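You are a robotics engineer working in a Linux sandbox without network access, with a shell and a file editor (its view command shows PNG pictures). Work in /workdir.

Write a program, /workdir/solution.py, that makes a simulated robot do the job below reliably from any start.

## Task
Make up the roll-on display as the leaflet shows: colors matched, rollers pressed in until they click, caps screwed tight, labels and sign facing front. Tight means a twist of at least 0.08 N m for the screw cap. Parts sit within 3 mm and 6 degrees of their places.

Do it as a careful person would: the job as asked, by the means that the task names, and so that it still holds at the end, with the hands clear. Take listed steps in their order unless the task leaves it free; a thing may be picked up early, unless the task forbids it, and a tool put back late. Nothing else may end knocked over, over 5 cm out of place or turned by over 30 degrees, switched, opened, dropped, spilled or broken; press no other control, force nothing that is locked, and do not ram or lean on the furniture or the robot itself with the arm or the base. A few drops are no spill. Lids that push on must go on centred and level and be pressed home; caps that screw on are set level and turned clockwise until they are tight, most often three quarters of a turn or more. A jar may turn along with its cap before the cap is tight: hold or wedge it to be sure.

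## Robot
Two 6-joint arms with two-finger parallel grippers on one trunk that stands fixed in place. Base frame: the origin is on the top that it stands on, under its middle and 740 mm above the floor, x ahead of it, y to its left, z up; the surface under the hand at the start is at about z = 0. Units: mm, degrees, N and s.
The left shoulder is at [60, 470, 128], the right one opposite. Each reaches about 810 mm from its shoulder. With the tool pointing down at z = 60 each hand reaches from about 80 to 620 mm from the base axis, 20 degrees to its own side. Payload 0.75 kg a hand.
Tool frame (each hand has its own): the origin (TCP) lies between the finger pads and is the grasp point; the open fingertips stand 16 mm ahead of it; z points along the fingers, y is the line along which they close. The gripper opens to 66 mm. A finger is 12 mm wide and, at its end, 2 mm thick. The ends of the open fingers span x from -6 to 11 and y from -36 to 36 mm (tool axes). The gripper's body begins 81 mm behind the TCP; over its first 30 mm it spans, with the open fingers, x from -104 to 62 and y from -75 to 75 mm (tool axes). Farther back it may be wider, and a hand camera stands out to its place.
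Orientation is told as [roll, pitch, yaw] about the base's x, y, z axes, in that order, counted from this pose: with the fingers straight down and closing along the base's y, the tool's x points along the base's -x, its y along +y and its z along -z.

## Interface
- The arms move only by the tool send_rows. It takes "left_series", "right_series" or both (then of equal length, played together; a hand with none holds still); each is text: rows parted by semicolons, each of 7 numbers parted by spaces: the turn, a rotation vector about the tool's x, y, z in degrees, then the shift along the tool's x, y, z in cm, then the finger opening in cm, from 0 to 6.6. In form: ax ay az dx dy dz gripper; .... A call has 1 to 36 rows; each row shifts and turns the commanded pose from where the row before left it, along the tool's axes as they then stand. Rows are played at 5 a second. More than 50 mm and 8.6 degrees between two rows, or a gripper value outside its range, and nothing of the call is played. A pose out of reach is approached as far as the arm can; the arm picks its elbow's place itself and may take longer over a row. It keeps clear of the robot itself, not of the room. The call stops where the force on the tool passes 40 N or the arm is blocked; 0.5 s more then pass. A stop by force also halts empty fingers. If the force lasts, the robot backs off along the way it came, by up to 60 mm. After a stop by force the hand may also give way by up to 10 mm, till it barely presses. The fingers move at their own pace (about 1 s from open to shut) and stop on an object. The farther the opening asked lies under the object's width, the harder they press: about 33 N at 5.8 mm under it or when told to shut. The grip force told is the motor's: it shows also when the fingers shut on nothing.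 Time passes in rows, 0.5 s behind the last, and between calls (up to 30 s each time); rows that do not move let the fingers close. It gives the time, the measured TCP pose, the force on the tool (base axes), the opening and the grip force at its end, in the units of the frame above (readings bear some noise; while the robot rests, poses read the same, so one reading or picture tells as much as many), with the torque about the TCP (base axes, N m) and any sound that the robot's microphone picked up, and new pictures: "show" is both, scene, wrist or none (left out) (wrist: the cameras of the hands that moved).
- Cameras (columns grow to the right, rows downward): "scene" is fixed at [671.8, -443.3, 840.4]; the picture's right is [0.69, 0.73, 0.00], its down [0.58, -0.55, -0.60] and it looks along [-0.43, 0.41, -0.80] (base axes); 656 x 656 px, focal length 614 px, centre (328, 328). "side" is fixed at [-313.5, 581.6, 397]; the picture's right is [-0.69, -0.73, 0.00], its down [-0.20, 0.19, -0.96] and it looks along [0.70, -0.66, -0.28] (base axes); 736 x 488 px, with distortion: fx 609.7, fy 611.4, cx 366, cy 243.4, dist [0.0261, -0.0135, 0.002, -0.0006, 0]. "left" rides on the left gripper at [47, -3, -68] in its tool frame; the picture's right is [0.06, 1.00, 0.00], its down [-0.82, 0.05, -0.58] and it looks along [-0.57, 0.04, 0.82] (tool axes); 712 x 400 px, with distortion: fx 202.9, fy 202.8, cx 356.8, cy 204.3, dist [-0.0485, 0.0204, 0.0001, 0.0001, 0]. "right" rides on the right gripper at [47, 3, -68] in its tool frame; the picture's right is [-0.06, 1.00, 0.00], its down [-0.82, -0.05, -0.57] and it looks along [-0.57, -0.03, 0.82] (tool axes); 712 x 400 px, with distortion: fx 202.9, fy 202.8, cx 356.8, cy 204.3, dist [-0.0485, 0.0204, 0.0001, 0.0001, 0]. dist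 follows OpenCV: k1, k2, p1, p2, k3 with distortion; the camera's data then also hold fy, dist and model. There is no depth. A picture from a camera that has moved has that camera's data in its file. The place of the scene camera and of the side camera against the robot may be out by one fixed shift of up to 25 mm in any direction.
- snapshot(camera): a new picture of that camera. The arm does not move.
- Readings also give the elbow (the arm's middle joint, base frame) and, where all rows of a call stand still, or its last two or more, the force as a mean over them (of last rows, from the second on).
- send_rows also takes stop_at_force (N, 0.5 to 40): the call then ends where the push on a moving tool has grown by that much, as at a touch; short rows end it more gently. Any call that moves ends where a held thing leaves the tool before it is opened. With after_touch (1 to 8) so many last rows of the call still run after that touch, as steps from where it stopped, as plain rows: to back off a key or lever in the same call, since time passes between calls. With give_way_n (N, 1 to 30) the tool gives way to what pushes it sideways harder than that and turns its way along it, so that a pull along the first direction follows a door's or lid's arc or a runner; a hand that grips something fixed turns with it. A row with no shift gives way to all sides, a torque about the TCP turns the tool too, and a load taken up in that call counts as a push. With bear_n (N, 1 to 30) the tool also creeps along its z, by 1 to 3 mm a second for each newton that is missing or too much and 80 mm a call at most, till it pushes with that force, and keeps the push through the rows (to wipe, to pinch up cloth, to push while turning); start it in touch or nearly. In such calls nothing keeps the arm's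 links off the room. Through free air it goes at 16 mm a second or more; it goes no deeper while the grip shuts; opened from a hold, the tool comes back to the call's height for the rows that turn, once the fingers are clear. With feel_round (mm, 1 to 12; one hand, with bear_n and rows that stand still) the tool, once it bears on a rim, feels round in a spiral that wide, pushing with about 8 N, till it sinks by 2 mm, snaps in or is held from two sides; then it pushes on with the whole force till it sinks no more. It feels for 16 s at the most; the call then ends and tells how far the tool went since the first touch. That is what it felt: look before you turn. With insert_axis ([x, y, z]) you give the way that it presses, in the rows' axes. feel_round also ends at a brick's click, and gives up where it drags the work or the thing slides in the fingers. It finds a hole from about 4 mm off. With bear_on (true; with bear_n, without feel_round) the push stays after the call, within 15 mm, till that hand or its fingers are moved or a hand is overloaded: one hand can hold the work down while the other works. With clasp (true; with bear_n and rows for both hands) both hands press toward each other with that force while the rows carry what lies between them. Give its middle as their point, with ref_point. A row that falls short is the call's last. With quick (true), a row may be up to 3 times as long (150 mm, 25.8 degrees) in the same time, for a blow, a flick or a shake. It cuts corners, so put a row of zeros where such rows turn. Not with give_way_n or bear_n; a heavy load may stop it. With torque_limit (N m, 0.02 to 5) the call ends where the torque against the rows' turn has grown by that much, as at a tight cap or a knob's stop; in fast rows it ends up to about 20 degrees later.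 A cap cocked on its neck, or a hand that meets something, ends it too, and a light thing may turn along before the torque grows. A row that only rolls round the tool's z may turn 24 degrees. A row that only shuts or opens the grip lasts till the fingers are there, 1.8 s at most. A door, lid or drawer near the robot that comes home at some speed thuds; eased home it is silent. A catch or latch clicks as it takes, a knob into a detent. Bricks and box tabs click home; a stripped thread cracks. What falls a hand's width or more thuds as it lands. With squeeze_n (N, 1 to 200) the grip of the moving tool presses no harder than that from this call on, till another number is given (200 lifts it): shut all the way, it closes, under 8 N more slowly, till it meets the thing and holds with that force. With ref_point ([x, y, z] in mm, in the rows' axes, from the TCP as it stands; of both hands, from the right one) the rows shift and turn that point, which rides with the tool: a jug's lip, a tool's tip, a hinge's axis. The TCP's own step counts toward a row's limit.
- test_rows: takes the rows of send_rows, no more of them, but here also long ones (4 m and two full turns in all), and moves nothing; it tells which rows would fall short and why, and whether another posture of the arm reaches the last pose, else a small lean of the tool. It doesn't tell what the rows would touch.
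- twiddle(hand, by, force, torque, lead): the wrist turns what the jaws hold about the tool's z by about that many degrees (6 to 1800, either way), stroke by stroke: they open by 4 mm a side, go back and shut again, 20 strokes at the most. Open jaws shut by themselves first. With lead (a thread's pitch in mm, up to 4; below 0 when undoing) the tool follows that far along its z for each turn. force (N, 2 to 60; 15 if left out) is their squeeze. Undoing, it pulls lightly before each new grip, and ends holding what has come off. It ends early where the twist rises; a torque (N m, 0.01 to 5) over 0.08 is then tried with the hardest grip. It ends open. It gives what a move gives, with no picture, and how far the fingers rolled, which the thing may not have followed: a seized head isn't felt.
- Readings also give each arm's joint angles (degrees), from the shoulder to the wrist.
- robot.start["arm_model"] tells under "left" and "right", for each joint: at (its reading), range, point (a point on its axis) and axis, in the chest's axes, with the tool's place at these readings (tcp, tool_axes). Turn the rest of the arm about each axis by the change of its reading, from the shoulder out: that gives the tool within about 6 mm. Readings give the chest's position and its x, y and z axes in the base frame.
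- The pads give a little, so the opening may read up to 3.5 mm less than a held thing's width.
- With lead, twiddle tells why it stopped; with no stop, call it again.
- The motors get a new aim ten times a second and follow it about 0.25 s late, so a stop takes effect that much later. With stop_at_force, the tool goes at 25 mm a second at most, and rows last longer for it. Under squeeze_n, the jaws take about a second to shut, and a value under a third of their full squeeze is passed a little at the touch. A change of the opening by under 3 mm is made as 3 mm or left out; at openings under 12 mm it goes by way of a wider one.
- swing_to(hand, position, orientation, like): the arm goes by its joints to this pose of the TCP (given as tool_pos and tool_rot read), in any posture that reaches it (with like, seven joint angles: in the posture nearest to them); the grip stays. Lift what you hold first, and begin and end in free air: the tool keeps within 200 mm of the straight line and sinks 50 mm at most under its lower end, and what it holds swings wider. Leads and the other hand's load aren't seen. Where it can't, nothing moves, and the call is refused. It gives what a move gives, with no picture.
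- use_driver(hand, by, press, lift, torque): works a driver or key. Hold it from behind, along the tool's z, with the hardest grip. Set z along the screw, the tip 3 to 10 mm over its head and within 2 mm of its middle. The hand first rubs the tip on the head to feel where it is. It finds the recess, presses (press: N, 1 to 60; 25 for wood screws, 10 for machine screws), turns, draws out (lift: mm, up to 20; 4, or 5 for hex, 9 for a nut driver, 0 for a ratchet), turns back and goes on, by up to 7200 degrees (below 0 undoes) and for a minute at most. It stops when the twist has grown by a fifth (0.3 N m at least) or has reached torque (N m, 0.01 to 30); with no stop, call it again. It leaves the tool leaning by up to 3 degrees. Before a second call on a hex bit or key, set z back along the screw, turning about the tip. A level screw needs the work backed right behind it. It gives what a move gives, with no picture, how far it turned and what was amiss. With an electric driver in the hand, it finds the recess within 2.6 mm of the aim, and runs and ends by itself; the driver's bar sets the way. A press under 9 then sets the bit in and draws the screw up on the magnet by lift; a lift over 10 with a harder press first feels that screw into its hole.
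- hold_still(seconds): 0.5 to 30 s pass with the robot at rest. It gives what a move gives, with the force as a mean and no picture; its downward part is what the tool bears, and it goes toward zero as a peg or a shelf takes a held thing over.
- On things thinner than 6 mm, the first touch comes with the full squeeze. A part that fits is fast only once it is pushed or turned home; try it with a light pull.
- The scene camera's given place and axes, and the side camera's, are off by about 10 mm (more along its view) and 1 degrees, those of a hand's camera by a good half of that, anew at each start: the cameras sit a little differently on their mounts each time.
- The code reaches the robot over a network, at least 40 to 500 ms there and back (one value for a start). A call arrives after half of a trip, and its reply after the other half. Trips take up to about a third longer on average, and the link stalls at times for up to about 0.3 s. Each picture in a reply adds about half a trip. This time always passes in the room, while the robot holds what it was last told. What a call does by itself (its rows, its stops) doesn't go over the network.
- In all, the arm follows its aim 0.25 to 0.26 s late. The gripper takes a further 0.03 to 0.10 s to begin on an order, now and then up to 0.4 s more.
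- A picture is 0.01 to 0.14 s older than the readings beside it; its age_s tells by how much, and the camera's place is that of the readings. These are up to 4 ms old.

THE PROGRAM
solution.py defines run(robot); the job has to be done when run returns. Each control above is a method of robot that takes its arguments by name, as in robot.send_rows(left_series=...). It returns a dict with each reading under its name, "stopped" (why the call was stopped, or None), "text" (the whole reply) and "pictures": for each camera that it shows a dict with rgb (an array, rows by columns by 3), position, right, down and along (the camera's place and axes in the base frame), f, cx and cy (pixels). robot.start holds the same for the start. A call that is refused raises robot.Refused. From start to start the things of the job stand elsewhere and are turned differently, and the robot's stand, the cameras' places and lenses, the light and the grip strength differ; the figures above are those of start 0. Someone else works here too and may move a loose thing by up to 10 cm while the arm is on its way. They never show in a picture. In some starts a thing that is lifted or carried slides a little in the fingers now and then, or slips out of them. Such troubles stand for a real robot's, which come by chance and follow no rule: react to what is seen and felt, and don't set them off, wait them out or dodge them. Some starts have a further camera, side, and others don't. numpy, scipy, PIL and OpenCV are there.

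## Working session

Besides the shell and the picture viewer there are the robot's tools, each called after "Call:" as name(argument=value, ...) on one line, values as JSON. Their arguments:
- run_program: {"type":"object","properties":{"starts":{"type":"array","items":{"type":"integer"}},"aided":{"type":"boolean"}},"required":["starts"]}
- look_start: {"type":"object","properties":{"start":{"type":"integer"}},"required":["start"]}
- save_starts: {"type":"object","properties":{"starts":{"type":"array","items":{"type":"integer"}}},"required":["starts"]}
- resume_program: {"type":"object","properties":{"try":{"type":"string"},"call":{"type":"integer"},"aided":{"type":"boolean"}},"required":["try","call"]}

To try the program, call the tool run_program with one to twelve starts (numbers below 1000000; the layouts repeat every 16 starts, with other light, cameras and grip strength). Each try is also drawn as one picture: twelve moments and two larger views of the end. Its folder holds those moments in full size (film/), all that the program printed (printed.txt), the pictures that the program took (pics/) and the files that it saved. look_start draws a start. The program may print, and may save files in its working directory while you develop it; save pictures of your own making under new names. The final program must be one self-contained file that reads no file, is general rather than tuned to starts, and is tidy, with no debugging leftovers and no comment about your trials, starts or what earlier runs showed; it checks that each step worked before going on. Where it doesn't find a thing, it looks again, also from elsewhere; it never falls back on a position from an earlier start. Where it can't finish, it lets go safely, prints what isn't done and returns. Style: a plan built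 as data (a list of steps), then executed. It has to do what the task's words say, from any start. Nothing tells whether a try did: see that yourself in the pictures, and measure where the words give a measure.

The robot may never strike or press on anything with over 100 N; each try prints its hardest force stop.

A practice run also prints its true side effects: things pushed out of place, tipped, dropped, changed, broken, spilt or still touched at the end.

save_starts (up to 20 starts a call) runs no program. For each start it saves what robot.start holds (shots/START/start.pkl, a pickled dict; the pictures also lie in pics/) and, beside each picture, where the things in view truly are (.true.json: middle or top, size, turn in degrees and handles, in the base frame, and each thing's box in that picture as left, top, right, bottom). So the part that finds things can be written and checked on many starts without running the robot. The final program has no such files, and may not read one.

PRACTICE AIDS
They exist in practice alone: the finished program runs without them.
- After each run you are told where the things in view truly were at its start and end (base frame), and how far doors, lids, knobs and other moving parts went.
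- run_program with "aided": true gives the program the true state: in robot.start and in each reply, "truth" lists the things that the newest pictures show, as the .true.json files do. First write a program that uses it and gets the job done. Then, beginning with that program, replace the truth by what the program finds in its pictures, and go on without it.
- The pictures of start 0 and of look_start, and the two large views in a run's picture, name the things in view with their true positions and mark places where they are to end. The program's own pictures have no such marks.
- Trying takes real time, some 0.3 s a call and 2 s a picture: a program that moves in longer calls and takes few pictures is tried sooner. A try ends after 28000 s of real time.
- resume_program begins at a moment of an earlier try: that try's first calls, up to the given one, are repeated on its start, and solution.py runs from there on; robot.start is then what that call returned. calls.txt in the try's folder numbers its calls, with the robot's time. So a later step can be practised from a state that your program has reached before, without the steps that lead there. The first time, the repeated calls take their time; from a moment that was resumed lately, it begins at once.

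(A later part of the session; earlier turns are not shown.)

```bash
cd /workdir && cat src/40_arm.py src/50_room.py
```

```text
# ---------------------------------------------------------------------------- arms

OPEN, PAD_X, FINGERTIP = 66.0, 3.4, 16.6
SAG = np.array([0, 1.1, .62, 2, 2.7, 0]) * DEG
FRICTION = np.array([.2, .52, .46, .16, .27, .22]) * DEG
LOAD_FRICTION = np.array([0, .48, 0, 0, 0, 0]) * DEG
STILL = np.array([.05, .07, .07, .15, .12, .2]) * DEG


class Arm:
    """One arm: its readings, its calibration, and moves that allow for sag and friction."""

    def __init__(self, robot, name):
        self.robot, self.name = robot, name
        self.side = 1 if name == 'left' else -1
        self.signs = np.array([-self.side, 1, 1, -self.side, 1, -self.side])
        self.shoulder = np.array([60, 470 * self.side, 128.0])
        self.offsets, self.trim = np.zeros(6), np.zeros(6)
        self.read(robot.start)
        along = unit(np.array([-.5736, .0344 * self.side, .8184]))
        down = unit(np.cross(along, [.06 * self.side, .998, 0]))
        self.nominal_mount = pose(np.stack([np.cross(down, along), down, along], 1),
                                  (47, -2.85 * self.side, -68.5))
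        self.mount = self.nominal_mount
        self.aim, self.grip = None, OPEN
        self.held = self.grasp = self.source = self.width = None

    def read(self, reply):
        """Take the readings over; the told tool pose refines the rounded joint angles."""
        self.reply, self.opening = reply, reply[self.name + '_opening']
        self.force, self.torque = np.array(reply[self.name + '_force']), np.array(reply[self.name + '_ft_torque'])
        self.heard = str(reply.get('heard', ''))
        q = np.array(reply[self.name + '_joint angles'])[[0, 1, 3, 4, 5, 6]] * DEG * self.signs
        frames = link_frames(self.shoulder, q)
        told = Rotation.from_euler('xyz', reply[self.name + '_tool_rot'], degrees=True).as_matrix()
        error = np.r_[Rotation.from_matrix(told @ FINGERS_DOWN @ frames[6, :3, :3].T).as_rotvec(),
                      reply[self.name + '_tool_pos'] - frames[6, :3, 3]]
        weight = np.array([573] * 3 + [10] * 3)
        self.q = q + np.linalg.lstsq(np.vstack([jacobian(frames) * weight[:, None], 573 * np.eye(6)]),
                                     np.r_[error * weight, np.zeros(6)], rcond=None)[0]

    def frames(self, q):
        return link_frames(self.shoulder, q + self.offsets)

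    def fk(self, q):
        return self.frames(q)[..., 6, :, :]

    def ik(self, T, near=None):
        q = joint_angles(self.shoulder, T, None if near is None else near + self.offsets) - self.offsets
        return np.where(((q > JOINT_LOW) & (q < JOINT_HIGH)).all(-1, keepdims=True), q, np.nan)

    @property
    def tool(self):
        return self.fk(self.q)

    def leaned(self, T, most):
        """The pose leaned about the fingertips, no more than it takes to bring it within reach."""
        tips = pose(place=apply(T, Z * FINGERTIP))
        axis = unit(np.cross(Z, self.shoulder - T[:3, 3]))
        poses = tips @ spin(axis, np.arange(0, most + .1, 1.5) * DEG) @ inv(tips) @ T
        reached = ~np.isnan(self.ik(poses)[:, :5]).any(1)
        return poses[reached.argmax()]

    def call(self, control, **options):
        try:
            self.read(getattr(self.robot, control)(**options))
        except self.robot.Refused as refusal:
            self.aim = None
            raise NoWay(f'the {self.name} arm refuses: {refusal}') from refusal

    def send(self, steps, **options):
        """Play rows of (turn, shift) in the tool's frame, with the grip as it is."""
        rows = [' '.join(f'{v:.5f}' for v in (*step[:3] / DEG, *step[3:] / 10, self.grip / 10)) for step in steps]
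        self.call('send_rows', **{self.name + '_series': ';'.join(rows)}, **options)

    def look(self):
        self.send(np.zeros((1, 6)), show='wrist')
        return View(self, self.reply['pictures'][self.name])

    def lead(self, q, heading):
        """How far each joint's aim must lie beyond q for the joint to come to rest there."""
        frames = self.frames(q)
        joints = frames[:6, :3, 3]
        axes = jacobian(frames)[:3].T
        load = sum(share * dot(np.cross(frames[k, :3, 3] - joints, -Z), axes) * (np.arange(6) < k)
                   for k, share in ((2, .3), (4, .25), (5, .45))) / 300
        return -SAG * load + self.trim + heading * (FRICTION + LOAD_FRICTION * np.abs(load))

    def swing(self, aim):
        """Go to a joint aim by an absolute command, which makes the commanded pose known."""
        T = link_frames(self.shoulder, aim)[6]
        R = T[:3, :3] @ FINGERS_DOWN
        yaw = np.arctan2(R[1, 0], R[0, 0])
        rest = rot(-Z * yaw) @ R
        angles = [np.arctan2(-rest[1, 2], rest[1, 1]), np.arctan2(-rest[2, 0], rest[0, 0]), yaw]
        self.call('swing_to', hand=self.name, position=T[:3, 3].tolist(), orientation=np.degrees(angles).tolist(),
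                  like=np.insert(aim * self.signs / DEG, 2, 0).tolist())
        self.aim = None if self.reply['stopped'] else aim

    def play(self, aims, pace=30.0):
        """Send the commanded pose through joint aims, at most pace mm a row."""
        if self.aim is None:
            self.swing(self.q + self.lead(self.q, 0))
            if self.aim is None:
                raise Trouble(f'the {self.name} arm is blocked')
        path = [self.aim]
        for aim in aims:
            ends = link_frames(self.shoulder, np.linspace(path[-1], aim, 9))[:, 6]
            steps = log6(inv(ends[:-1]) @ ends[1:])
            count = 8 * max(norm(steps[:, 3:]).max() / pace, norm(steps[:, :3]).max() / (7.5 * DEG),
                            np.abs(aim - path[-1]).max() / (8 * 9 * DEG))
            path += list(np.linspace(path[-1], aim, int(count) + 2)[1:])
        poses = link_frames(self.shoulder, np.array(path))[:, 6]
        steps, self.aim = log6(inv(poses[:-1]) @ poses[1:]), None
        for first in range(0, len(steps), 36):
            self.send(steps[first:first + 36])
            if self.reply['stopped']:
                raise Trouble(f'the {self.name} arm was stopped: {self.reply["stopped"]}')
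            if 'out of reach' in self.reply['text'] and np.abs(self.q - path[min(first + 36, len(steps))]).max() > 5 * DEG:
                raise NoWay(f'the {self.name} arm falls short')
        self.aim = path[-1]

    def follow(self, path, pace=30.0):
        """Move the joints through a path in free air."""
        aims, last = [], self.q
        for q in path:
            heading = np.sign(q - last) * (np.abs(q - last) > STILL)
            if np.abs(q - last).max() > 1.5 * DEG:
                aims.append(last + self.lead(last, .7 * heading))
            aims.append(q + self.lead(q, heading))
            last = q
        self.play(aims, pace)
        self.trim += .12 * np.clip(last - self.q, -.4 * DEG, .4 * DEG)

    def line(self, goal, spacing=25.0):
        """Joint path of a straight tool move from here to a pose."""
        step, path = log6(inv(self.tool) @ goal), [self.q]
        count = int(max(norm(step[3:]) / spacing, norm(step[:3]) / (10 * DEG))) + 1
        for k in range(count):
            path.append(self.ik(self.tool @ exp6(step * (k + 1) / count), path[-1]))
            if np.isnan(path[-1]).any():
                raise NoWay(f'the {self.name} arm cannot reach along its line')
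        return path[1:]

    def move(self, goal, pace=20.0):
        self.follow(self.line(goal), pace)

    def settle(self, goal, across=.8, along=2.0, point=(0, 0, 0), tries=8):
        """Correct the tool's pose until a point on it is right, level and in height."""
        for done in range(tries):
            error = apply(goal, point) - apply(self.tool, point)
            turn = norm(log6(inv(self.tool) @ goal)[:3])
            in_touch = done and norm(error) > 3 and self.force @ unit(error) < -9
            if in_touch or (norm(error[:2]) < across and abs(error[2]) < along and turn < .8 * DEG):
                return
            self.move(goal)

    def fingers(self, opening, squeeze=200):
        self.grip = opening
        self.send(np.zeros((1, 6)), squeeze_n=squeeze)

# ---------------------------------------------------------------------------- clearance

def block(T, low, high, rounding=0.0):
    """An obstacle: a box in a frame, its upright edges rounded."""
    return T @ pose(place=np.add(low, high) / 2), np.subtract(high, low) / 2, rounding


def hand_balls(opening):
    """Balls (x, y, z, radius) that cover the hand; those of its body include a margin."""
    slices = ((15, -2, 8.5, 1.3, 1.3), (9, -4.3, 9.8, 3, 2.4), (2, -6.8, 11.2, 4.8, 3.5),
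              (-8, -10.5, 13.3, 7.5, 5.2), (-21, -15, 16, 11, 7.5), (-36, -22, 27, 14, 11),
              (-52, -29, 36, 15, 14), (-70, -30, 37, 17, 16))
    fingers = [(x, s * (opening / 2 + y), z, r) for z, low, high, y, r in slices
               for x in np.linspace(low + r, high - r, 3) for s in (1, -1)]
    body = [(x, y, -96, 22) for x in (-30, -4, 21, 47) for y in (-60, -30, 0, 30, 60)]
    return np.array(fingers + body + [(47, 0, -73, 18), (-77, 0, -108, 35), (-50, 0, -125, 35),
                                      (0, 0, -140, 45), (0, 0, -200, 50)], float)


def clearance(balls, obstacles):
    """Least gap between the obstacles and each set of balls."""
    flat = balls.reshape(-1, 4)
    gaps = np.full(len(flat), 60.0)
    for T, half, rounding in obstacles:
        local = np.abs((flat[:, :3] - T[:3, 3]) @ T[:3, :3]) - half
        near = np.flatnonzero((local[:, 0] < 110) & (local[:, 1] < 110) & (local[:, 2] < 110))
        level, upright = local[near, :2] + rounding, local[near, 2]
        level = norm(np.maximum(level, 0)) + np.minimum(level.max(1), 0) - rounding
        gap = np.hypot(np.maximum(level, 0), np.maximum(upright, 0)) + np.minimum(np.maximum(level, upright), 0)
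        gaps[near] = np.minimum(gaps[near], gap - flat[near, 3])
    return gaps.reshape(balls.shape[:-1]).min(-1)


def carried(T, balls):
    places = apply(T, balls[:, :3])
    return np.concatenate([places, np.broadcast_to(balls[:, 3:], places.shape[:-1] + (1,))], -1)


def arm_clearance(arm, q, opening, obstacles, load=None):
    """Least gap of arm, hand and load (balls in the tool's frame) for each set of joint angles."""
    frames = arm.frames(q)
    hand = carried(frames[..., 6, :, :], hand_balls(opening) if load is None
                   else np.vstack([hand_balls(opening), load]))
    links = np.concatenate([
        carried(frames[..., 1, :, :], np.array([(0, 0, 200, 55), (0, 0, 300, 60.0)])),
        carried(frames[..., 2, :, :], np.array([(0, 0, z, 50.0) for z in (0, 80, 160, 240)]))], -2)
    return np.min([clearance(hand, obstacles), clearance(links, obstacles), base_gap(arm, frames[..., 6, :, :]) + 6], 0)


def base_gap(arm, tools):
    """About how far the hand is from where the robot won't let it near the arm's own base."""
    spheres = np.array([(x, s * y, z, r) for x, y, z, r in ((-4, 28, -109, 173.0), (2, 35, -21, 138.0)) for s in (1, -1)])
    places = apply(tools, spheres[:, :3]) - arm.shoulder * [1, 1, 0]
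    return (np.hypot(norm(places[..., :2]), np.maximum(places[..., 2] - 41, 0)) - spheres[:, 3]).min(-1)


def find_route(arm, start, goal, opening, obstacles, risks=(), load=None, level=None):
    """Joint path to a goal: direct where that is clear, else the shortest by lifted waypoints.

    It also leaves out the risks where it can. level is a tool direction that is to stay upright.
    """
    def lifted(q, height):
        return arm.ik(shift(z=height) @ arm.fk(q), q)

    def between(height, out):
        middle = (start + goal) / 2
        T = arm.fk(middle)
        if level is not None:
            up = T[:3, :3] @ level
            T[:3, :3] = rot(unit(np.cross(up, Z)) * angle_between(up, Z)) @ T[:3, :3]
        T[:3, 3] = (arm.shoulder + (T[:3, 3] - arm.shoulder) * out) * [1, 1, 0] + height * Z
        return arm.ik(T, middle)

    def clear(points, things, wanted, slope):
        path = np.vstack([np.linspace(a, b, int(np.abs(b - a).max() / (2.5 * DEG)) + 2)
                          for a, b in zip(points, points[1:])])
        tools = arm.fk(path)
        if level is not None and (tools[:, 2, :3] @ level).min() < np.cos(25 * DEG):
            return False
        gaps = arm_clearance(arm, path, opening, things, load)
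        ramps = [gaps[k] - 1 + slope * norm(tools[:, :3, 3] - tools[k, :3, 3]) for k in (0, -1)]
        return (gaps >= np.minimum(wanted, np.minimum(*ramps))).all()

    starts, goals = ([[]] + [[lifted(q, h)] for h in (35, 80, 140)] for q in (start, goal))
    middles = [[]] + [[between(height, out)] for height in (170, 240, 310) for out in (1, .8)]
    routes = [np.array([start, *a, *b, *c, goal]) for a in starts for b in middles for c in goals]
    routes = sorted((r for r in routes if (r[1:-1, 2] > JOINT_LOW[2] + 5 * DEG).all() and not np.isnan(r).any()),
                    key=lambda r: norm(np.diff(r, axis=0) * [2, 2, 2, .5, .7, .3]).sum())
    for risks, wanted, slope in ((list(risks), 18, .15), ([], 18, .15), ([], 9, .04), ([], 2, 0)):
        for route in routes:
            if (not risks or clear(route, risks, 5, .1)) and clear(route, obstacles, wanted, slope):
                return list(route[1:])
    raise NoWay(f'no clear way for the {arm.name} arm')
```

```bash
cd /workdir && cat src/60_scene.py
```

```text
# ---------------------------------------------------------------------------- the workplace

BOXES = {'bottle': (((-15, -15, 0), (15, 15, 64), 2), ((-10, -10, 64), (10, 10, 76), 10)),
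         'plug': (((-9.4, -9.4, 0), (9.4, 9.4, 27), 9.4),),
         'cap': (((-13.5, -13.5, 0), (13.5, 13.5, 34), 13.5),),
         'sign': ((*SIGN_BOX, 0),)}
SLIDE = 14.0  # room left under a carried part, which may slide in the fingers
SURVEY = ((410, 380, 12, 25), (280, 380, 0, 45), (140, 210, -10, 66), (150, 40, -10, 66),
          (280, 130, 0, 66), (410, 130, 12, 66))
SECOND_SURVEY = ((340, 470, 10, 66), (470, 260, 15, 66), (330, 230, 0, 66), (160, 300, -20, 66),
                 (70, 170, -20, 66), (250, 20, 0, 66), (400, 20, 20, 66))
RACK_VIEWS = ((0, 90, 150, 0, 0, 0), (-10, 80, 160, -70, 0, 0), (-70, 40, 170, 0, 30, 0),
              (-40, 90, 170, -60, 30, 0), (-120, 40, 140, -45, 50, 0), (-20, 150, 180, -20, 0, -25),
              (-20, 100, 170, 0, 0, 20), (-30, 130, 170, 170, -15, 0))


class Part:
    """A part of the display, and what is known about it."""

    def __init__(self, kind, color=None):
        self.kind, self.color = kind, color
        self.name = kind if color is None else f'{COLORS[color]} {kind}'
        self.pose, self.views, self.failed_at = None, [], []
        self.missed, self.seated = True, False

    @property
    def middle(self):
        return apply(self.pose, Z * BOXES[self.kind][-1][1][2] / 2)

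    def blocks(self, T=None):
        return [block(self.pose if T is None else T, *box) for box in BOXES[self.kind]]

    def balls(self):
        if self.kind == 'sign':
            return np.array([(0, y, z, 6.0) for y in np.linspace(-51, 51, 8) for z in np.linspace(4, 136, 9)])
        radius = SHAPES[self.kind].radius + 3 * (self.kind == 'bottle')
        heights = np.linspace(radius * .8, SHAPES[self.kind].height - radius * .8, 4)
        return np.array([(0, 0, z, radius) for z in heights])


class Workplace:
    """The arms and everything on the table: finds things, and moves the arms clear of them."""

    def __init__(self, robot):
        self.robot, self.arms = robot, [Arm(robot, name) for name in ('left', 'right')]
        self.rack = self.leaflet = self.holder = None
        self.parts = {(kind, color): Part(kind, color) for kind in SHAPES for color in range(6)}
        self.sign, self.calibrated = Part('sign'), False

    def everything(self):
        return [*self.parts.values(), self.sign]

    def lying_about(self):
        held = [arm.held for arm in self.arms]
        return [part for part in self.everything() if part.pose is not None and part not in held]

    def seat(self, part):
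        """Where a plug or a cap belongs on its bottle."""
        return self.parts['bottle', part.color].pose @ shift(z=SEATS[part.kind])

    def on_bottle(self, part):
        return (part.pose is not None and part.kind in SEATS and self.parts['bottle', part.color].seated
                and norm(part.pose[:3, 3] - self.seat(part)[:3, 3]) < 7 and part.pose[2, 2] > np.cos(8 * DEG))

    def ground(self, points):
        x, y = np.moveaxis(apply(inv(self.rack), points)[..., :2], -1, 0)
        pocket = (np.abs(x) < POCKET_HALF) & (np.abs(y[..., None] - POCKET_Y).min(-1) < POCKET_HALF)
        return np.select([pocket, (x > RACK_FRONT) & (x < RACK_BACK) & (np.abs(y) < RACK_HALF),
                          (np.abs(x - STRIP_X) < 20) & (np.abs(y) < 153)], [POCKET_FLOOR, RACK_TOP, STRIP_TOP], 0.0)

    def fixtures(self):
        origin = pose()
        things = [block(origin, (-500, -900, -100), (900, 900, 0)), block(origin, (-500, -900, 0), (900, -615, 900)),
                  block(origin, (-70, -55, 0), (55, 55, 900), 50)]
        margin = 0 if self.calibrated else 30
        if not self.calibrated:
            things.append(block(origin, (40, -560, 0), (620, 560, 90 if self.holder is not None else 160)))
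        if self.leaflet is None:
            leaflet, half = standing(410 if self.rack is None else self.rack[0, 3] + 100, -60), 330
        else:
            leaflet, half = self.leaflet, LEAFLET_HALF + 12 + margin
        things.append(block(leaflet @ spin(Y, LEAFLET_LEAN), (-5 - margin, -half, -20), (120, half, LEAFLET_LENGTH + 5)))
        if self.holder is not None:
            things.append(block(self.holder, *HOLDER_BOX))
            if not self.calibrated:
                things.append(block(self.holder, (-35, -85, 0), (35, 85, 160)))
        if self.calibrated:
            ends = np.r_[RACK_HALF, np.c_[POCKET_Y + POCKET_HALF, POCKET_Y - POCKET_HALF].ravel(), -RACK_HALF]
            boxes = [((-20, low, 0), (20, high, RACK_TOP)) for high, low in ends.reshape(-1, 2)] + [
                ((RACK_FRONT, -RACK_HALF, 0), (-POCKET_HALF, RACK_HALF, RACK_TOP)),
                ((POCKET_HALF, -RACK_HALF, 0), (RACK_BACK, RACK_HALF, RACK_TOP)),
                ((-14, -RACK_HALF - 22, 0), (14, RACK_HALF + 22, POCKET_FLOOR - 2)),
                ((STRIP_X - 21, -155, 0), (STRIP_X + 21, 155, STRIP_TOP))]
            things += [block(self.rack, *box) for box in boxes]
        return things

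    def obstacles(self, arm=None, without=()):
        """Fixtures and parts, and with an arm given also the other arm."""
        things = self.fixtures() + [b for part in self.lying_about() if part not in without for b in part.blocks()]
        for other in self.arms:
            if arm not in (None, other):
                frames = other.frames(other.q)
                things += [block(frames[1], (-50, -55, 0), (70, 55, 340)), block(frames[2], (-50, -50, -50), (50, 50, 320)),
                           block(frames[6], (-110, -80, -240), (70, 80, -60)), block(frames[6], (-30, -60, -60), (35, 60, 20))]
                if other.held:
                    things += other.held.blocks(frames[6] @ other.grasp)
        return things

    def risks(self):
        """Where a loose thing would be in the way if someone had moved it unseen."""
        loose = [part for part in self.lying_about() if not part.seated]
        return [block(standing(*part.middle[:2]), (-125, -125, -200), (125, 125, 2 * part.middle[2] + 4), 125)
                for part in loose]

    # ------------------------------------------------------------------------ moving in free air

    @staticmethod
    def carrying_route(arm, start, goal, part, grasp, opening, things):
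        load = carried(grasp, part.balls())
        load = np.vstack([load, carried(pose(place=-SLIDE * arm.fk(start)[2, :3]), load)])
        upright = part.kind in ('bottle', 'sign') and all((arm.fk(end) @ grasp)[2, 2] > .95 for end in (start, goal))
        return find_route(arm, start, goal, opening, things, (), load, grasp[:3, 2] if upright else None)

    def travel(self, arm, q):
        """Bring an arm, with what it holds, to joint angles by a clear way."""
        things = self.obstacles(arm)
        if arm.held:
            arm.follow(self.carrying_route(arm, arm.q, q, arm.held, arm.grasp, arm.opening, things), 22)
        else:
            arm.follow(find_route(arm, arm.q, q, max(arm.grip, arm.opening), things, self.risks()), 35)

    def try_to_go(self, arm, T):
        """Go to a pose, or to one a little higher or nearer; tells whether that was possible."""
        inward = unit((arm.shoulder - T[:3, 3]) * [1, 1, 0])
        poses = pose(place=[inward * d + Z * h for h in (0, 30, 60) for d in (0, 20, 45, 80)]) @ T
        for q in arm.ik(poses):
            if not np.isnan(q).any() and arm_clearance(arm, q, OPEN, self.obstacles(arm)) > 5:
                try:
                    self.travel(arm, q)
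                    return True
                except NoWay:
                    continue
        return False

    def park(self, arm):
        T = tool_pose((300, 450 * arm.side, 270))
        if norm(arm.tool[:3, 3] - T[:3, 3]) > 20:
            self.travel(arm, arm.ik(T))

    def make_room(self, arm):
        for other in self.arms:
            if other is not arm and not other.held:
                self.park(other)

    # ------------------------------------------------------------------------ looking

    def prepare(self, view):
        """Keep the rack's color patches from being taken for parts."""
        for color, y in enumerate(POCKET_Y):
            view.hide(apply(self.rack, [(PATCH_X + a, y + b, RACK_TOP) for a in (-9, 9) for b in (-24, 24)]), color)
        return view

    def in_sight(self, eyes, point, things):
        rays = point + np.linspace(.02, .75, 50)[:, None] * (eyes[..., None, :] - point)
        return clearance(np.concatenate([rays, np.ones_like(rays[..., :1])], -1), things) > 0

    def look(self, arm):
        """Take a picture, and note which loose parts it misses at their places."""
        view = self.prepare(arm.look())
        for part in self.lying_about():
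            if part.kind in SHAPES and not (part.seated or part.missed) and norm(part.middle - view.eye) < 300:
                score, pixels = overlap(view, part.kind, part.color, part.pose)
                around = part.middle + np.array([X, -X, Y, -Y, Z]) * 8
                if pixels > 80 and score < .03 and (view.classes_of(around) != HIDDEN).all():
                    things = self.obstacles(arm, [part]) + (arm.held.blocks(arm.tool @ arm.grasp) if arm.held else [])
                    part.missed = all(self.in_sight(view.eye, point, things) for point in around)
                    note('missed?', part.name, part.missed) #D
        return view

    def look_at(self, point, wish, without=(), arms=None, distances=(125, 165, 215)):
        """A picture of a point, from the direction that costs least by wish(directions to the eye)."""
        azimuth, slant, distance = (grid.ravel() for grid in np.meshgrid(
            np.arange(0, 360, 20) * DEG, np.array([8, 25, 42, 58, 72]) * DEG, np.array(distances, float)))
        turns = spin(Z, azimuth) @ spin(Y, 12 * DEG - slant) @ pose(FINGERS_DOWN)
        towards = apply(spin(Z, azimuth) @ spin(Y, -slant), [Z])[:, 0]
        eyes, options = point + towards * distance[:, None], []
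        free = self.in_sight(eyes, point, self.obstacles(without=without))
        for arm in arms or self.arms:
            tools = pose(place=eyes) @ turns @ pose(place=-arm.mount[:3, 3])
            q = arm.ik(tools)
            good = free & ~np.isnan(q).any(1)
            gaps = arm_clearance(arm, q[good], OPEN, self.obstacles(arm if arms else None))
            costs = (wish(towards[good]) + distance[good] / 120 + .4 * posture_cost(q[good]) + .12 * norm(q[good] - arm.q)
                     + np.maximum(125 - tools[good, 2, 3], 0) / 30 + np.where(gaps < 15, np.inf, 12 / np.maximum(gaps, 1)))
            options += [(cost, arm, joints) for cost, joints in zip(costs, q[good]) if np.isfinite(cost)]
        for _, arm, q in sorted(options, key=lambda option: option[0])[:8]:
            self.make_room(arm)
            try:
                arm.grip = OPEN if arm_clearance(arm, arm.q, OPEN, self.obstacles(arm)) > 3 else arm.grip
                self.travel(arm, q)
                return self.look(arm)
            except NoWay:
                continue
        raise NoWay('there is no place to look from')

    def survey(self, arm, stations, look):
        self.make_room(arm)
        views = []
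        for x, y, tilt, opening in stations:
            if self.try_to_go(arm, tool_pose((x, y * arm.side, 235), 0, tilt * DEG)):
                arm.grip = opening if not self.calibrated else OPEN
                arm.fingers(arm.grip)
                views.append(look(arm))
        return views

    # ------------------------------------------------------------------------ finding

    def find_fixtures(self, views):
        for view in views:
            view.update()
            self.prepare(view)
        self.leaflet = find_leaflet(views, self.rack)
        self.find_sign(views)

    def find_sign(self, views):
        def free(points):
            off_rack = (np.abs(apply(inv(self.rack), points)[..., :2] - (10, 0)) > (55, 185)).any(-1)
            return off_rack & (points[..., 0] > 200) & (points[..., 0] < 600)

        self.holder = find_holder(views, free)
        if self.holder is not None:
            self.sign.pose, self.sign.missed = self.holder @ shift(z=SIGN_FOOT), False

    def set_up(self):
        """Calibrate both arms at the rack, and find the fixtures and the parts."""
        def sight(new):
            views.extend(new)
            for view in new:
                view.update()
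                rough = spot_rack(view)
                exact = rough and camera_from_rack(view, rough[1], (8, 4, 2.5, 2))
                if exact:
                    sightings.append((view, *exact))
                    self.rack = rough[0] if self.rack is None else self.rack

        views, sightings, finger_views = [], [], []
        for stations in (SURVEY, SECOND_SURVEY):
            for arm in self.arms:
                new = self.survey(arm, stations, Arm.look)
                finger_views += new if stations is SURVEY else []
                fit_mount(arm, [view for view in finger_views if view.arm is arm])
                sight(new)
            if sightings:
                self.rack = calibrate(self.arms, self.rack, sightings, finger_views)
                self.find_fixtures(views)
                if self.holder is not None and self.leaflet is not None:
                    break
        if not sightings:
            raise Trouble('the rack is not to be seen')
        for arm in self.arms[::-1]:
            self.make_room(arm)
            for x, y, z, *angles in RACK_VIEWS:
                yaw, tilt, roll = np.multiply(angles, (arm.side, 1, arm.side)) * DEG
                place = (self.rack[0, 3] + x, y * arm.side + min(self.rack[1, 3], 0) * (arm.side < 0) / 2, z)
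                if self.try_to_go(arm, tool_pose(place, yaw, tilt, roll)):
                    sight([arm.look()])
        if min(sum(view.arm is arm for view, *_ in sightings) for arm in self.arms) < 4:
            raise Trouble('the rack was seen too seldom to calibrate the arms')
        self.rack = calibrate(self.arms, self.rack, sightings, finger_views)
        self.find_fixtures(views)
        self.calibrated = True
        note('cal', [sum(view.arm is arm for view, *_ in sightings) for arm in self.arms], self.rack[:2, 3], [a.offsets / DEG for a in self.arms]) #D
        self.find_parts(views, list(self.parts.values()))
        self.find_missed()

    def may_lie(self, part, place):
        """Whether a place is on the table and not taken by a known thing of the part's color."""
        known = [other.middle for other in self.lying_about()
                 if other is not part and other.color == part.color and not other.missed]
        at_leaflet = self.leaflet is not None and (apply(inv(self.leaflet), place)[0] > 0
                                                   and abs(apply(inv(self.leaflet), place)[1]) < LEAFLET_HALF)
        return (-60 < place[0] < 680 and abs(place[1]) < 610 and not at_leaflet
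                and all(norm((place - other)[:2]) > 19 for other in known))

    def search_seat(self, views, part):
        """Scores and poses of a plug or cap if it sat loosely on its bottle, level or askew."""
        if part.kind not in SEATS or not self.parts['bottle', part.color].seated:
            return []
        kind, color, found = 'head' if part.kind == 'plug' else part.kind, part.color, []
        pivot = self.parts['bottle', color].pose @ shift(z=NECK.height)
        near = best_views(views, kind, color, self.seat(part) @ shift(z=2), 3)
        for axis in [0 * X, *Turned.ring(6)] if near else []:
            askew = norm(axis)
            T = pivot @ spin(axis, 18 * DEG) @ inv(pivot) @ self.seat(part) @ shift(z=2.5 + 3 * askew)
            T, count = fit_part(near, kind, color, T, IN_RACK * ([60, 60, 1, .7, .7, 2] if askew else 1), pivot)
            if count > 15:
                found.append((agreement(views, kind, color, T) - .05 * askew, T))
        return sorted(found, key=lambda f: -f[0])

    def find_parts(self, views, wanted, least=.45):
        """Look for parts in views; those of one color can't share a place."""
        def apart(choice):
            places = [middle_of(part.kind, T)[:2] for part, (_, T) in zip(group, choice) if T is not None]
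            return all(norm(a - b) > 19 for a, b in itertools.combinations(places, 2))

        for color in range(6):
            group = [part for part in wanted if part.color == color]
            options = [search_part(views, part.kind, color, self.ground, lambda place: self.may_lie(part, place))
                       + self.search_seat(views, part) + [(least, None)] for part in group]
            best = max(filter(apart, itertools.product(*options)), key=lambda choice: sum(c[0] for c in choice))
            for part, (score, T) in zip(group, best):
                if T is not None:
                    part.pose, part.missed, part.views = T, False, best_views(views, part.kind, color, T, 6)
                note('find', part.name, round(score, 2), None if T is None else (part.middle, is_lying(T))) #D

    def find_missed(self):
        """Look for the parts whose places are unknown: near the last place, then everywhere."""
        def missed():
            return [part for part in self.parts.values() if part.missed]

        views = []
        for part in missed():
            if part.pose is not None and part.missed:
                place = np.r_[part.middle[:2], 110 if abs(apply(inv(self.rack), part.middle)[0]) < 45 else 35]
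                for direction in (X, -X):
                    with contextlib.suppress(NoWay):
                        views.append(self.look_at(place, lambda d: 3 * angle_between(d, Z + .3 * direction), [part],
                                                  distances=(295 - place[2], 345 - place[2])))
                if views:
                    self.find_parts(views, missed(), .55)
        for stations, arm in itertools.product((SECOND_SURVEY, SURVEY), self.arms):
            if missed():
                views += self.survey(arm, stations, self.look)
                self.find_parts(views, missed(), .5)
        for y in (-130, 0, 130) * bool(missed()):
            with contextlib.suppress(NoWay):
                views.append(self.look_at(apply(self.rack, (25, y, RACK_TOP)), lambda d: 6 * angle_between(d, Z + X / 4),
                                          self.everything(), distances=(190, 230)))
        if missed():
            self.find_parts(views, missed(), .5)
        for part in missed():
            part.pose, part.missed = None, False


def posture_cost(q):
    """Grows toward the joints' limits and toward a straight wrist or elbow."""
    room = np.minimum(q - JOINT_LOW, JOINT_HIGH - q) / DEG
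    return ((np.maximum(1 - room / 12, 0) ** 2).sum(-1) + 3 * np.maximum(1 - np.abs(q[..., 4]) / (25 * DEG), 0) ** 2
            + 3 * np.maximum(1 - (q[..., 2] - JOINT_LOW[2]) / (22 * DEG), 0) ** 2
            + .15 * np.abs(q[..., 3]) + .04 * q[..., 5] ** 2)
```

```bash
cd /workdir && sed -n 1,290p src/70_handling.py
```

```text
# ---------------------------------------------------------------------------- grasps and transfers

SPINS = spin(Z, np.arange(24) * 15 * DEG)
PADS = shift(PAD_X, 0, FINGERTIP - 6)
HOVER, NUDGE = 42.0, 24.0


class Grips:
    """The ways to hold a part: tool poses in its frame, with tilts, widths and costs.

    A place gives the pads' contact (x, z) on the part, its depth behind the fingertips, a cost and
    the tilts. Where a length is given, the part may also be pinched by its ends.
    """

    def __init__(self, width, places, spins=range(24), length=None):
        rows = [(shift(x, 0, z) @ tool_pose((0, 0, 0), 0, tilt * DEG) @ shift(-PAD_X, 0, depth - FINGERTIP),
                 tilt, depth, width, cost) for x, z, depth, cost, tilts in places for tilt in tilts]
        rows += [(shift(z=length / 2) @ spin(X, side * np.pi / 2) @ pose(FINGERS_DOWN)
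                  @ shift(-PAD_X, 0, 6 - FINGERTIP), 90, 6, length, 4) for side in (1, -1) if length]
        self.poses, self.tilts, self.depths, self.widths, self.costs = map(np.array, zip(*rows))
        self.spins, self.openings = np.isin(np.arange(24), spins), self.widths + np.where(self.depths < 3, 4, 6.5)


COARSE, FINE = (-105, -90, -75, *range(0, 121, 15)), range(-110, 121, 10)
GRIPS = {'bottle': Grips(30, [(0, 38, 7, 0, COARSE), (0, 51, 6, .8, COARSE)], (0, 6, 12, 18)),
         'plug': Grips(17.5, [(0, 17, 6.5, 0, FINE), (0, 17, 4, 1.5, FINE)]
                       + [(x, 19.5, 2.2, 7, (-10, 0, 10)) for x in (0, -3, 3)], length=27),
         'cap': Grips(27, [(0, 22, 9, 0, FINE), (0, 22, 5, 1.5, FINE)], length=34),
         'sign': Grips(6, [(x, 122, 6, cost, range(0, 61, 10)) for x, cost in ((0, 0), (-15, .3), (-30, 1))], (6, 18))}


class Leg:
    """One carry: the arm, the grip's number and pose in the part's frame, and the part's two poses."""

    def __init__(self, cost, arm, number, grip, source, target):
        self.cost, self.arm, self.number, self.grip = cost, arm, number, grip
        self.source, self.target = source, target


class Handling(Workplace):
    """Examines, picks up, carries and sets down any part."""

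    def hold_costs(self, arm, part, T, things, hover=HOVER):
        """Cost of holding a part at a pose, for each grip and spin; infinite where it can't be done."""
        grips = GRIPS[part.kind]
        tools = T @ SPINS @ grips.poses[:, None]
        costs = np.full(tools.shape[:2], np.inf)
        for opening in set(grips.openings):
            good = (grips.spins & (grips.openings == opening)[:, None] & (tools[..., 2, 2] < .2)
                    & (np.abs(tools[..., 2, 1]) < .3))
            q = arm.ik(tools[good])
            q = np.stack([q] + [arm.ik(shift(z=h) @ tools[good], q) for h in (hover / 3, hover)], 1)
            good[good] = reached = ~np.isnan(q).any((1, 2))
            q, own = q[reached], tools[good]
            gaps = arm_clearance(arm, q, opening, things[1:]).min(1)
            above_table = clearance(carried(own, hand_balls(opening)), things[:1])
            costs[good] = (posture_cost(q).max(1) + 2 * np.abs(q[:, 0] - q[:, 2]).max(1) ** 2
                           + 3 * np.abs(own[:, 2, 1]) + .8 * angle_between(own[:, :3, 2], -Z) ** 2
                           + sum(3 * ((own[:, :3, :3] * F[:3, :3]).sum((1, 2)) > 2.85) for F in part.failed_at)
                           + np.where((gaps < (.8 if opening > grips.widths.min() + 5 else -.6)) | (above_table < 0), np.inf, 6 / (np.maximum(gaps, 0) + 1))
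                           + np.maximum(4 - base_gap(arm, own) / 4, 0) ** 2 / 3)
        return costs

    @staticmethod
    def best_leg(arm, part, source, source_costs, target, target_costs):
        """The cheapest grip for both ends; a round part may be spun on the way."""
        grips = GRIPS[part.kind]
        if not grips.spins.all():
            total = source_costs + target_costs + grips.costs[:, None]
            g, s = np.unravel_index(total.argmin(), total.shape)
            return Leg(total[g, s], arm, g, SPINS[s] @ grips.poses[g], source, target)
        total = source_costs.min(1) + target_costs.min(1) + grips.costs
        g = total.argmin()
        return Leg(total[g], arm, g, grips.poses[g],
                   source @ SPINS[source_costs[g].argmin()], target @ SPINS[target_costs[g].argmin()])

    def free_spots(self, part, things):
        """Free places on the table, those in easy reach of both arms first."""
        spots = level_grid(np.arange(100, 420, 20.0), np.arange(-400, 401, 20.0), 0).reshape(-1, 3)
        room = clearance(np.c_[spots + Z * 12, np.zeros(len(spots))][:, None], things[1:])
        costs = 40 / np.maximum(room, 1) + np.abs(spots[:, 1]) / 90 + norm(spots - part.middle) / 600 + 150 / spots[:, 0]
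        off_row, chosen = (np.abs(apply(inv(self.rack), spots)[:, :2]) > (100, 250)).any(1), []
        for k in np.argsort(costs):
            if room[k] > 32 and off_row[k] and all(norm(spots[k] - other) > 45 for other in chosen):
                chosen.append(spots[k])
        return chosen

    def lift_for(self, part, T):
        """How high a part must rise to come clear of what it stands in."""
        return HOVER + 16 * (self.ground(T[:3, 3]) == POCKET_FLOOR and T[2, 3] < RACK_TOP)

    def can_carry(self, part, leg, things):
        ends = [leg.arm.ik(shift(z=self.lift_for(part, T)) @ T @ leg.grip) for T in (leg.source, leg.target)]
        with contextlib.suppress(NoWay):
            return not np.isnan(ends).any() and self.carrying_route(
                leg.arm, *ends, part, inv(leg.grip), GRIPS[part.kind].widths[leg.number], things)

    def plan_transfer(self, part, goal, liking=0.0, away_from=None, without=()):
        """The first leg of the best way to the goal, and whether it is the only one.

        liking holds an extra cost at the goal for each grip. Without a goal, any free spot will do
        that isn't near the place to keep away from.
        """
        things = self.obstacles(without=[part, *without])
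        first = {arm: self.hold_costs(arm, part, part.pose, things, self.lift_for(part, part.pose))
                 for arm in self.arms}
        if not any(np.isfinite(costs).any() for costs in first.values()):
            raise NoWay(f'no grip on the {part.name} was found')
        best, direct = (np.inf, None), False
        if goal is not None:
            last = {arm: self.hold_costs(arm, part, goal, things, self.lift_for(part, goal)) + np.reshape(liking, (-1, 1))
                    for arm in self.arms}
            trial = {arm: costs.copy() for arm, costs in last.items()}
            for _ in range(8):
                leg = min((self.best_leg(arm, part, part.pose, first[arm], goal, trial[arm]) for arm in self.arms),
                          key=lambda leg: leg.cost)
                if np.isfinite(leg.cost) and self.can_carry(part, leg, things):
                    best, direct = (leg.cost, leg), True
                    break
                trial[leg.arm][leg.number] = np.inf
        ways = {'bottle': [(h, way) for h in range(0, 360, 30) for way in {False, is_lying(part.pose)}],
                'sign': []}.get(part.kind, [(0, False)] + [(h, True) for h in range(0, 360, 30)])
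        spots = [spot for spot in self.free_spots(part, things) if away_from is None or norm(spot - away_from) > 150]
        for count, spot in enumerate(spots[:14]):
            if best[0] < 6 + .7 * count + .15 * count ** 2:
                break
            for heading, lying in ways:
                rest = resting(part.kind, *spot[:2], heading * DEG, lying)
                there = {arm: self.hold_costs(arm, part, rest, things) for arm in self.arms}
                leg = min((self.best_leg(arm, part, part.pose, first[arm], rest, there[arm]) for arm in self.arms),
                          key=lambda leg: leg.cost)
                onward = 0 if goal is None else min(
                    self.best_leg(arm, part, rest, there[arm], goal, last[arm]).cost for arm in self.arms)
                cost = 3 + leg.cost + onward + {'cap': (0, 1), 'bottle': (0, 12), 'plug': (3, 0)}[part.kind][lying]
                if cost < best[0] and self.can_carry(part, leg, things):
                    best, direct = (cost, leg), False
        if not np.isfinite(best[0]):
            raise NoWay(f'no way to carry the {part.name} was found')
        leg = best[1]
        note('plan', part.name, leg.arm.name, 'direct' if direct else 'relay', round(best[0], 2), 'grip', leg.number, 'tilts', [round(np.degrees(np.arctan2(-(T @ leg.grip)[2, 0], -(T @ leg.grip)[2, 2]))) for T in (leg.source, leg.target)], leg.target[:3, 3]) #D
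        return leg, direct

    # ------------------------------------------------------------------------ examining

    def locate(self, part):
        """Find a part's exact pose in a close picture."""
        for _ in range(4):
            if part.pose is None:
                part.missed = True
            if any(other.missed for other in self.parts.values()):
                self.find_missed()
            if part.pose is None:
                raise Trouble(f'the {part.name} is not to be found')
            slant = 35 * DEG if part.kind == 'bottle' and not is_lying(part.pose) else 0
            view = self.look_at(part.middle, lambda d: 2 * np.abs(angle_between(d, Z) - slant), [part])
            found = sorted(self.search_seat([view], part) + search_part(
                [view], part.kind, part.color, self.ground,
                lambda place: norm((place - part.middle)[:2]) < 40 and self.may_lie(part, place), CLOSE_UP),
                key=lambda option: -option[0])
            note('locate', part.name, [(round(s, 2), middle_of(part.kind, T).round(1), is_lying(T)) for s, T in found[:2]]) #D
            part.missed = not found or found[0][0] < .5
            if not part.missed:
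                same = norm(middle_of(part.kind, found[0][1]) - part.middle) < 10
                part.pose, part.views = found[0][1], [view] + part.views[:6] * int(same)
                return
        raise Trouble(f'the {part.name} is not where it seemed to be')

    def locate_sign(self):
        """Find the sign's exact pose, in its holder or in the rack, from two sides of its front."""
        sign = self.sign
        for attempt in range(3):
            if sign.pose is not None:
                views = [self.look_at(apply(sign.pose, Z * 85), lambda d: 5 * angle_between(d, sign.pose[:3, :3] @ way),
                                      [sign], distances=(170, 210)) for way in ((-1, .6, .7), (-1, -.3, .7))]
                seen = search_sign(views, sign.pose)
                note('sign', None if seen is None else log6(inv(sign.pose) @ seen) / ([DEG] * 3 + [1] * 3)) #D
                if seen is not None:
                    sign.pose, sign.missed = seen, False
                    return True
            if attempt == 0 and sign.pose is not None:
                sign.pose = sign.pose @ spin(Z, np.pi)
            else:
                self.find_sign([view for arm in self.arms for view in self.survey(arm, SURVEY + SECOND_SURVEY, self.look)])
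        raise Trouble('the sign is not to be found')

    def examine(self, part):
        """Locate a part and look round it till its top is known; tells whether its front is known too."""
        if part.kind == 'sign':
            return self.locate_sign()
        self.locate(part)
        kind, color, eyes = part.kind, part.color, []
        for _ in range(6):
            aligned = [(view, fit_part([view], kind, color, part.pose, CLOSE_UP)[0]) for view in part.views]
            evidence = np.inf
            if is_lying(part.pose):
                evidence = end_evidence(aligned, kind, color)
                note('end', round(evidence, 2)) #D
            if evidence < -1:
                part.pose = fit_part(part.views[:1], kind, color, turned_round(kind, part.pose), CLOSE_UP)[0]
                if kind == 'bottle':
                    continue
            if abs(evidence) <= 1:
                wanted = np.array([Z, Z] if kind == 'bottle' else [part.pose[:3, 2], -part.pose[:3, 2]])
            elif kind != 'bottle':
                return True
            else:
                shares = logo_shares(aligned, color)
                note('logo', shares) #D
                unseen = np.isnan(shares)
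                if np.nan_to_num(shares).max() > .35 or unseen.sum() == 1:
                    part.pose = part.pose @ Bottle.sides[np.where(unseen, .35, shares).argmax()]
                    return True
                if is_lying(part.pose):
                    return False
                wanted = -(part.pose @ Bottle.sides)[unseen | ~unseen.any(), :3, 0]
            view = self.look_at(part.middle, lambda d: -5 * np.clip(d @ wanted.T, 0, .65).sum(1)
                                + sum(4 * (angle_between(d, eye) < 25 * DEG) for eye in eyes), [part])
            eyes.append(view.eye - part.middle)
            part.views.append(view)
        raise Trouble(f'it is not clear which way the {part.name} faces')

    def refit(self, view, part, T, spread, frame=None):
        """A part's pose fitted near T, or None where the view doesn't show it there."""
        if part.kind == 'sign':
            return fit_sign([view], T, spread, T @ shift(z=100))
        kind = 'head' if part.kind == 'plug' and self.on_bottle(part) else part.kind
        T, count = fit_part([view], kind, part.color, T, spread, frame)
        score = agreement([view], kind, part.color, T)
        note('  refit', part.name, count, round(score, 2)) #D
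        return T if count >= 12 and score > .35 else None

    # ------------------------------------------------------------------------ picking

    def widest_opening(self, arm, part, T, width):
        q = arm.ik(pose(place=np.outer((0, HOVER / 3, HOVER), Z)) @ T, arm.q)
        q, things = q[~np.isnan(q).any(1)], self.obstacles(arm, [part])[1:]
        extras = np.array([20, 16, 12, 9, 6.5, 5, 4])
        gaps = [arm_clearance(arm, q, width + extra, things).min(initial=6) for extra in extras]
        return width + extras[np.minimum(gaps, extras / 2).argmax()]

    def close_in(self, arm, part, source, grip, width, hover=HOVER):
        """Bring the open fingers round a part, looking at it on the way down; gives its pose."""
        self.make_room(arm)
        self.travel(arm, self.reach(arm, arm.leaned(shift(z=hover) @ source @ grip, 12), arm.ik(source @ grip)))
        arm.fingers(width and self.widest_opening(arm, part, source @ grip, width))
        for height in (hover, 20):
            arm.settle(arm.leaned(shift(z=height) @ source @ grip, 12), 1.5, 2.5)
            view = self.look(arm)
            seen = self.refit(view, part, source, CLOSE_UP)
            if seen is None or norm(seen[:3, 3] - source[:3, 3]) > 12:
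                part.missed = True
                raise Trouble(f'the {part.name} has left its place')
            if any(other.missed and norm(other.middle - part.middle) < 260 for other in self.lying_about()):
                raise Trouble('something nearby has been moved')
            if height == hover and part.kind != 'sign' and is_lying(seen):
                evidence = end_evidence([(view, seen)], part.kind, part.color)
                note('  hover end', round(evidence, 1)) #D
                if evidence < -1.3:
                    part.views = [view]
                    raise Trouble(f'the {part.name} lies the other way round')
            note('  hover', log6(seen @ inv(source))[:3] / DEG, seen[:3, 3] - source[:3, 3]) #D
            part.pose = source = seen
        goal = arm.leaned(source @ grip, 6)
        arm.settle(arm.leaned(shift(z=14) @ goal, 6), 1.0, 2.5, PADS[:3, 3])
        arm.move(goal, 10)
        arm.settle(goal, 1.2, 1.2, PADS[:3, 3], 3)
        note('  at', log6(inv(goal) @ arm.tool)[:3] / DEG, (arm.tool @ PADS - goal @ PADS)[:3, 3], arm.tool[2, 3]) #D
        return source

    def pick(self, part, leg):
        """Take a part as planned and lift it."""
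        arm, width = leg.arm, GRIPS[part.kind].widths[leg.number]
        part.failed_at.append(leg.source @ leg.grip)
        source = self.close_in(arm, part, leg.source, leg.grip, width)
        arm.fingers(0)
        note('  shut', arm.opening, arm.reply[arm.name + '_finger_force']) #D
        off = log6(inv(arm.tool @ PADS) @ source @ leg.grip @ PADS) * [0, 1, 0, 1, 0, 1]
        arm.held, arm.source, arm.width = part, source, width
        arm.grasp = PADS @ exp6(off) @ inv(PADS) @ inv(leg.grip)
        part.seated, part.views = False, []
        if abs(arm.opening - width + 1) > 3.5:
            self.let_go(arm, source)
            raise Trouble(f'the grip on the {part.name} is not right')
        part.failed_at.pop()
        arm.move(arm.leaned(shift(z=self.lift_for(part, source)) @ source @ leg.grip, 12), 12)
        self.check_grasp(arm, self.look(arm))

    def check_grasp(self, arm, view):
```

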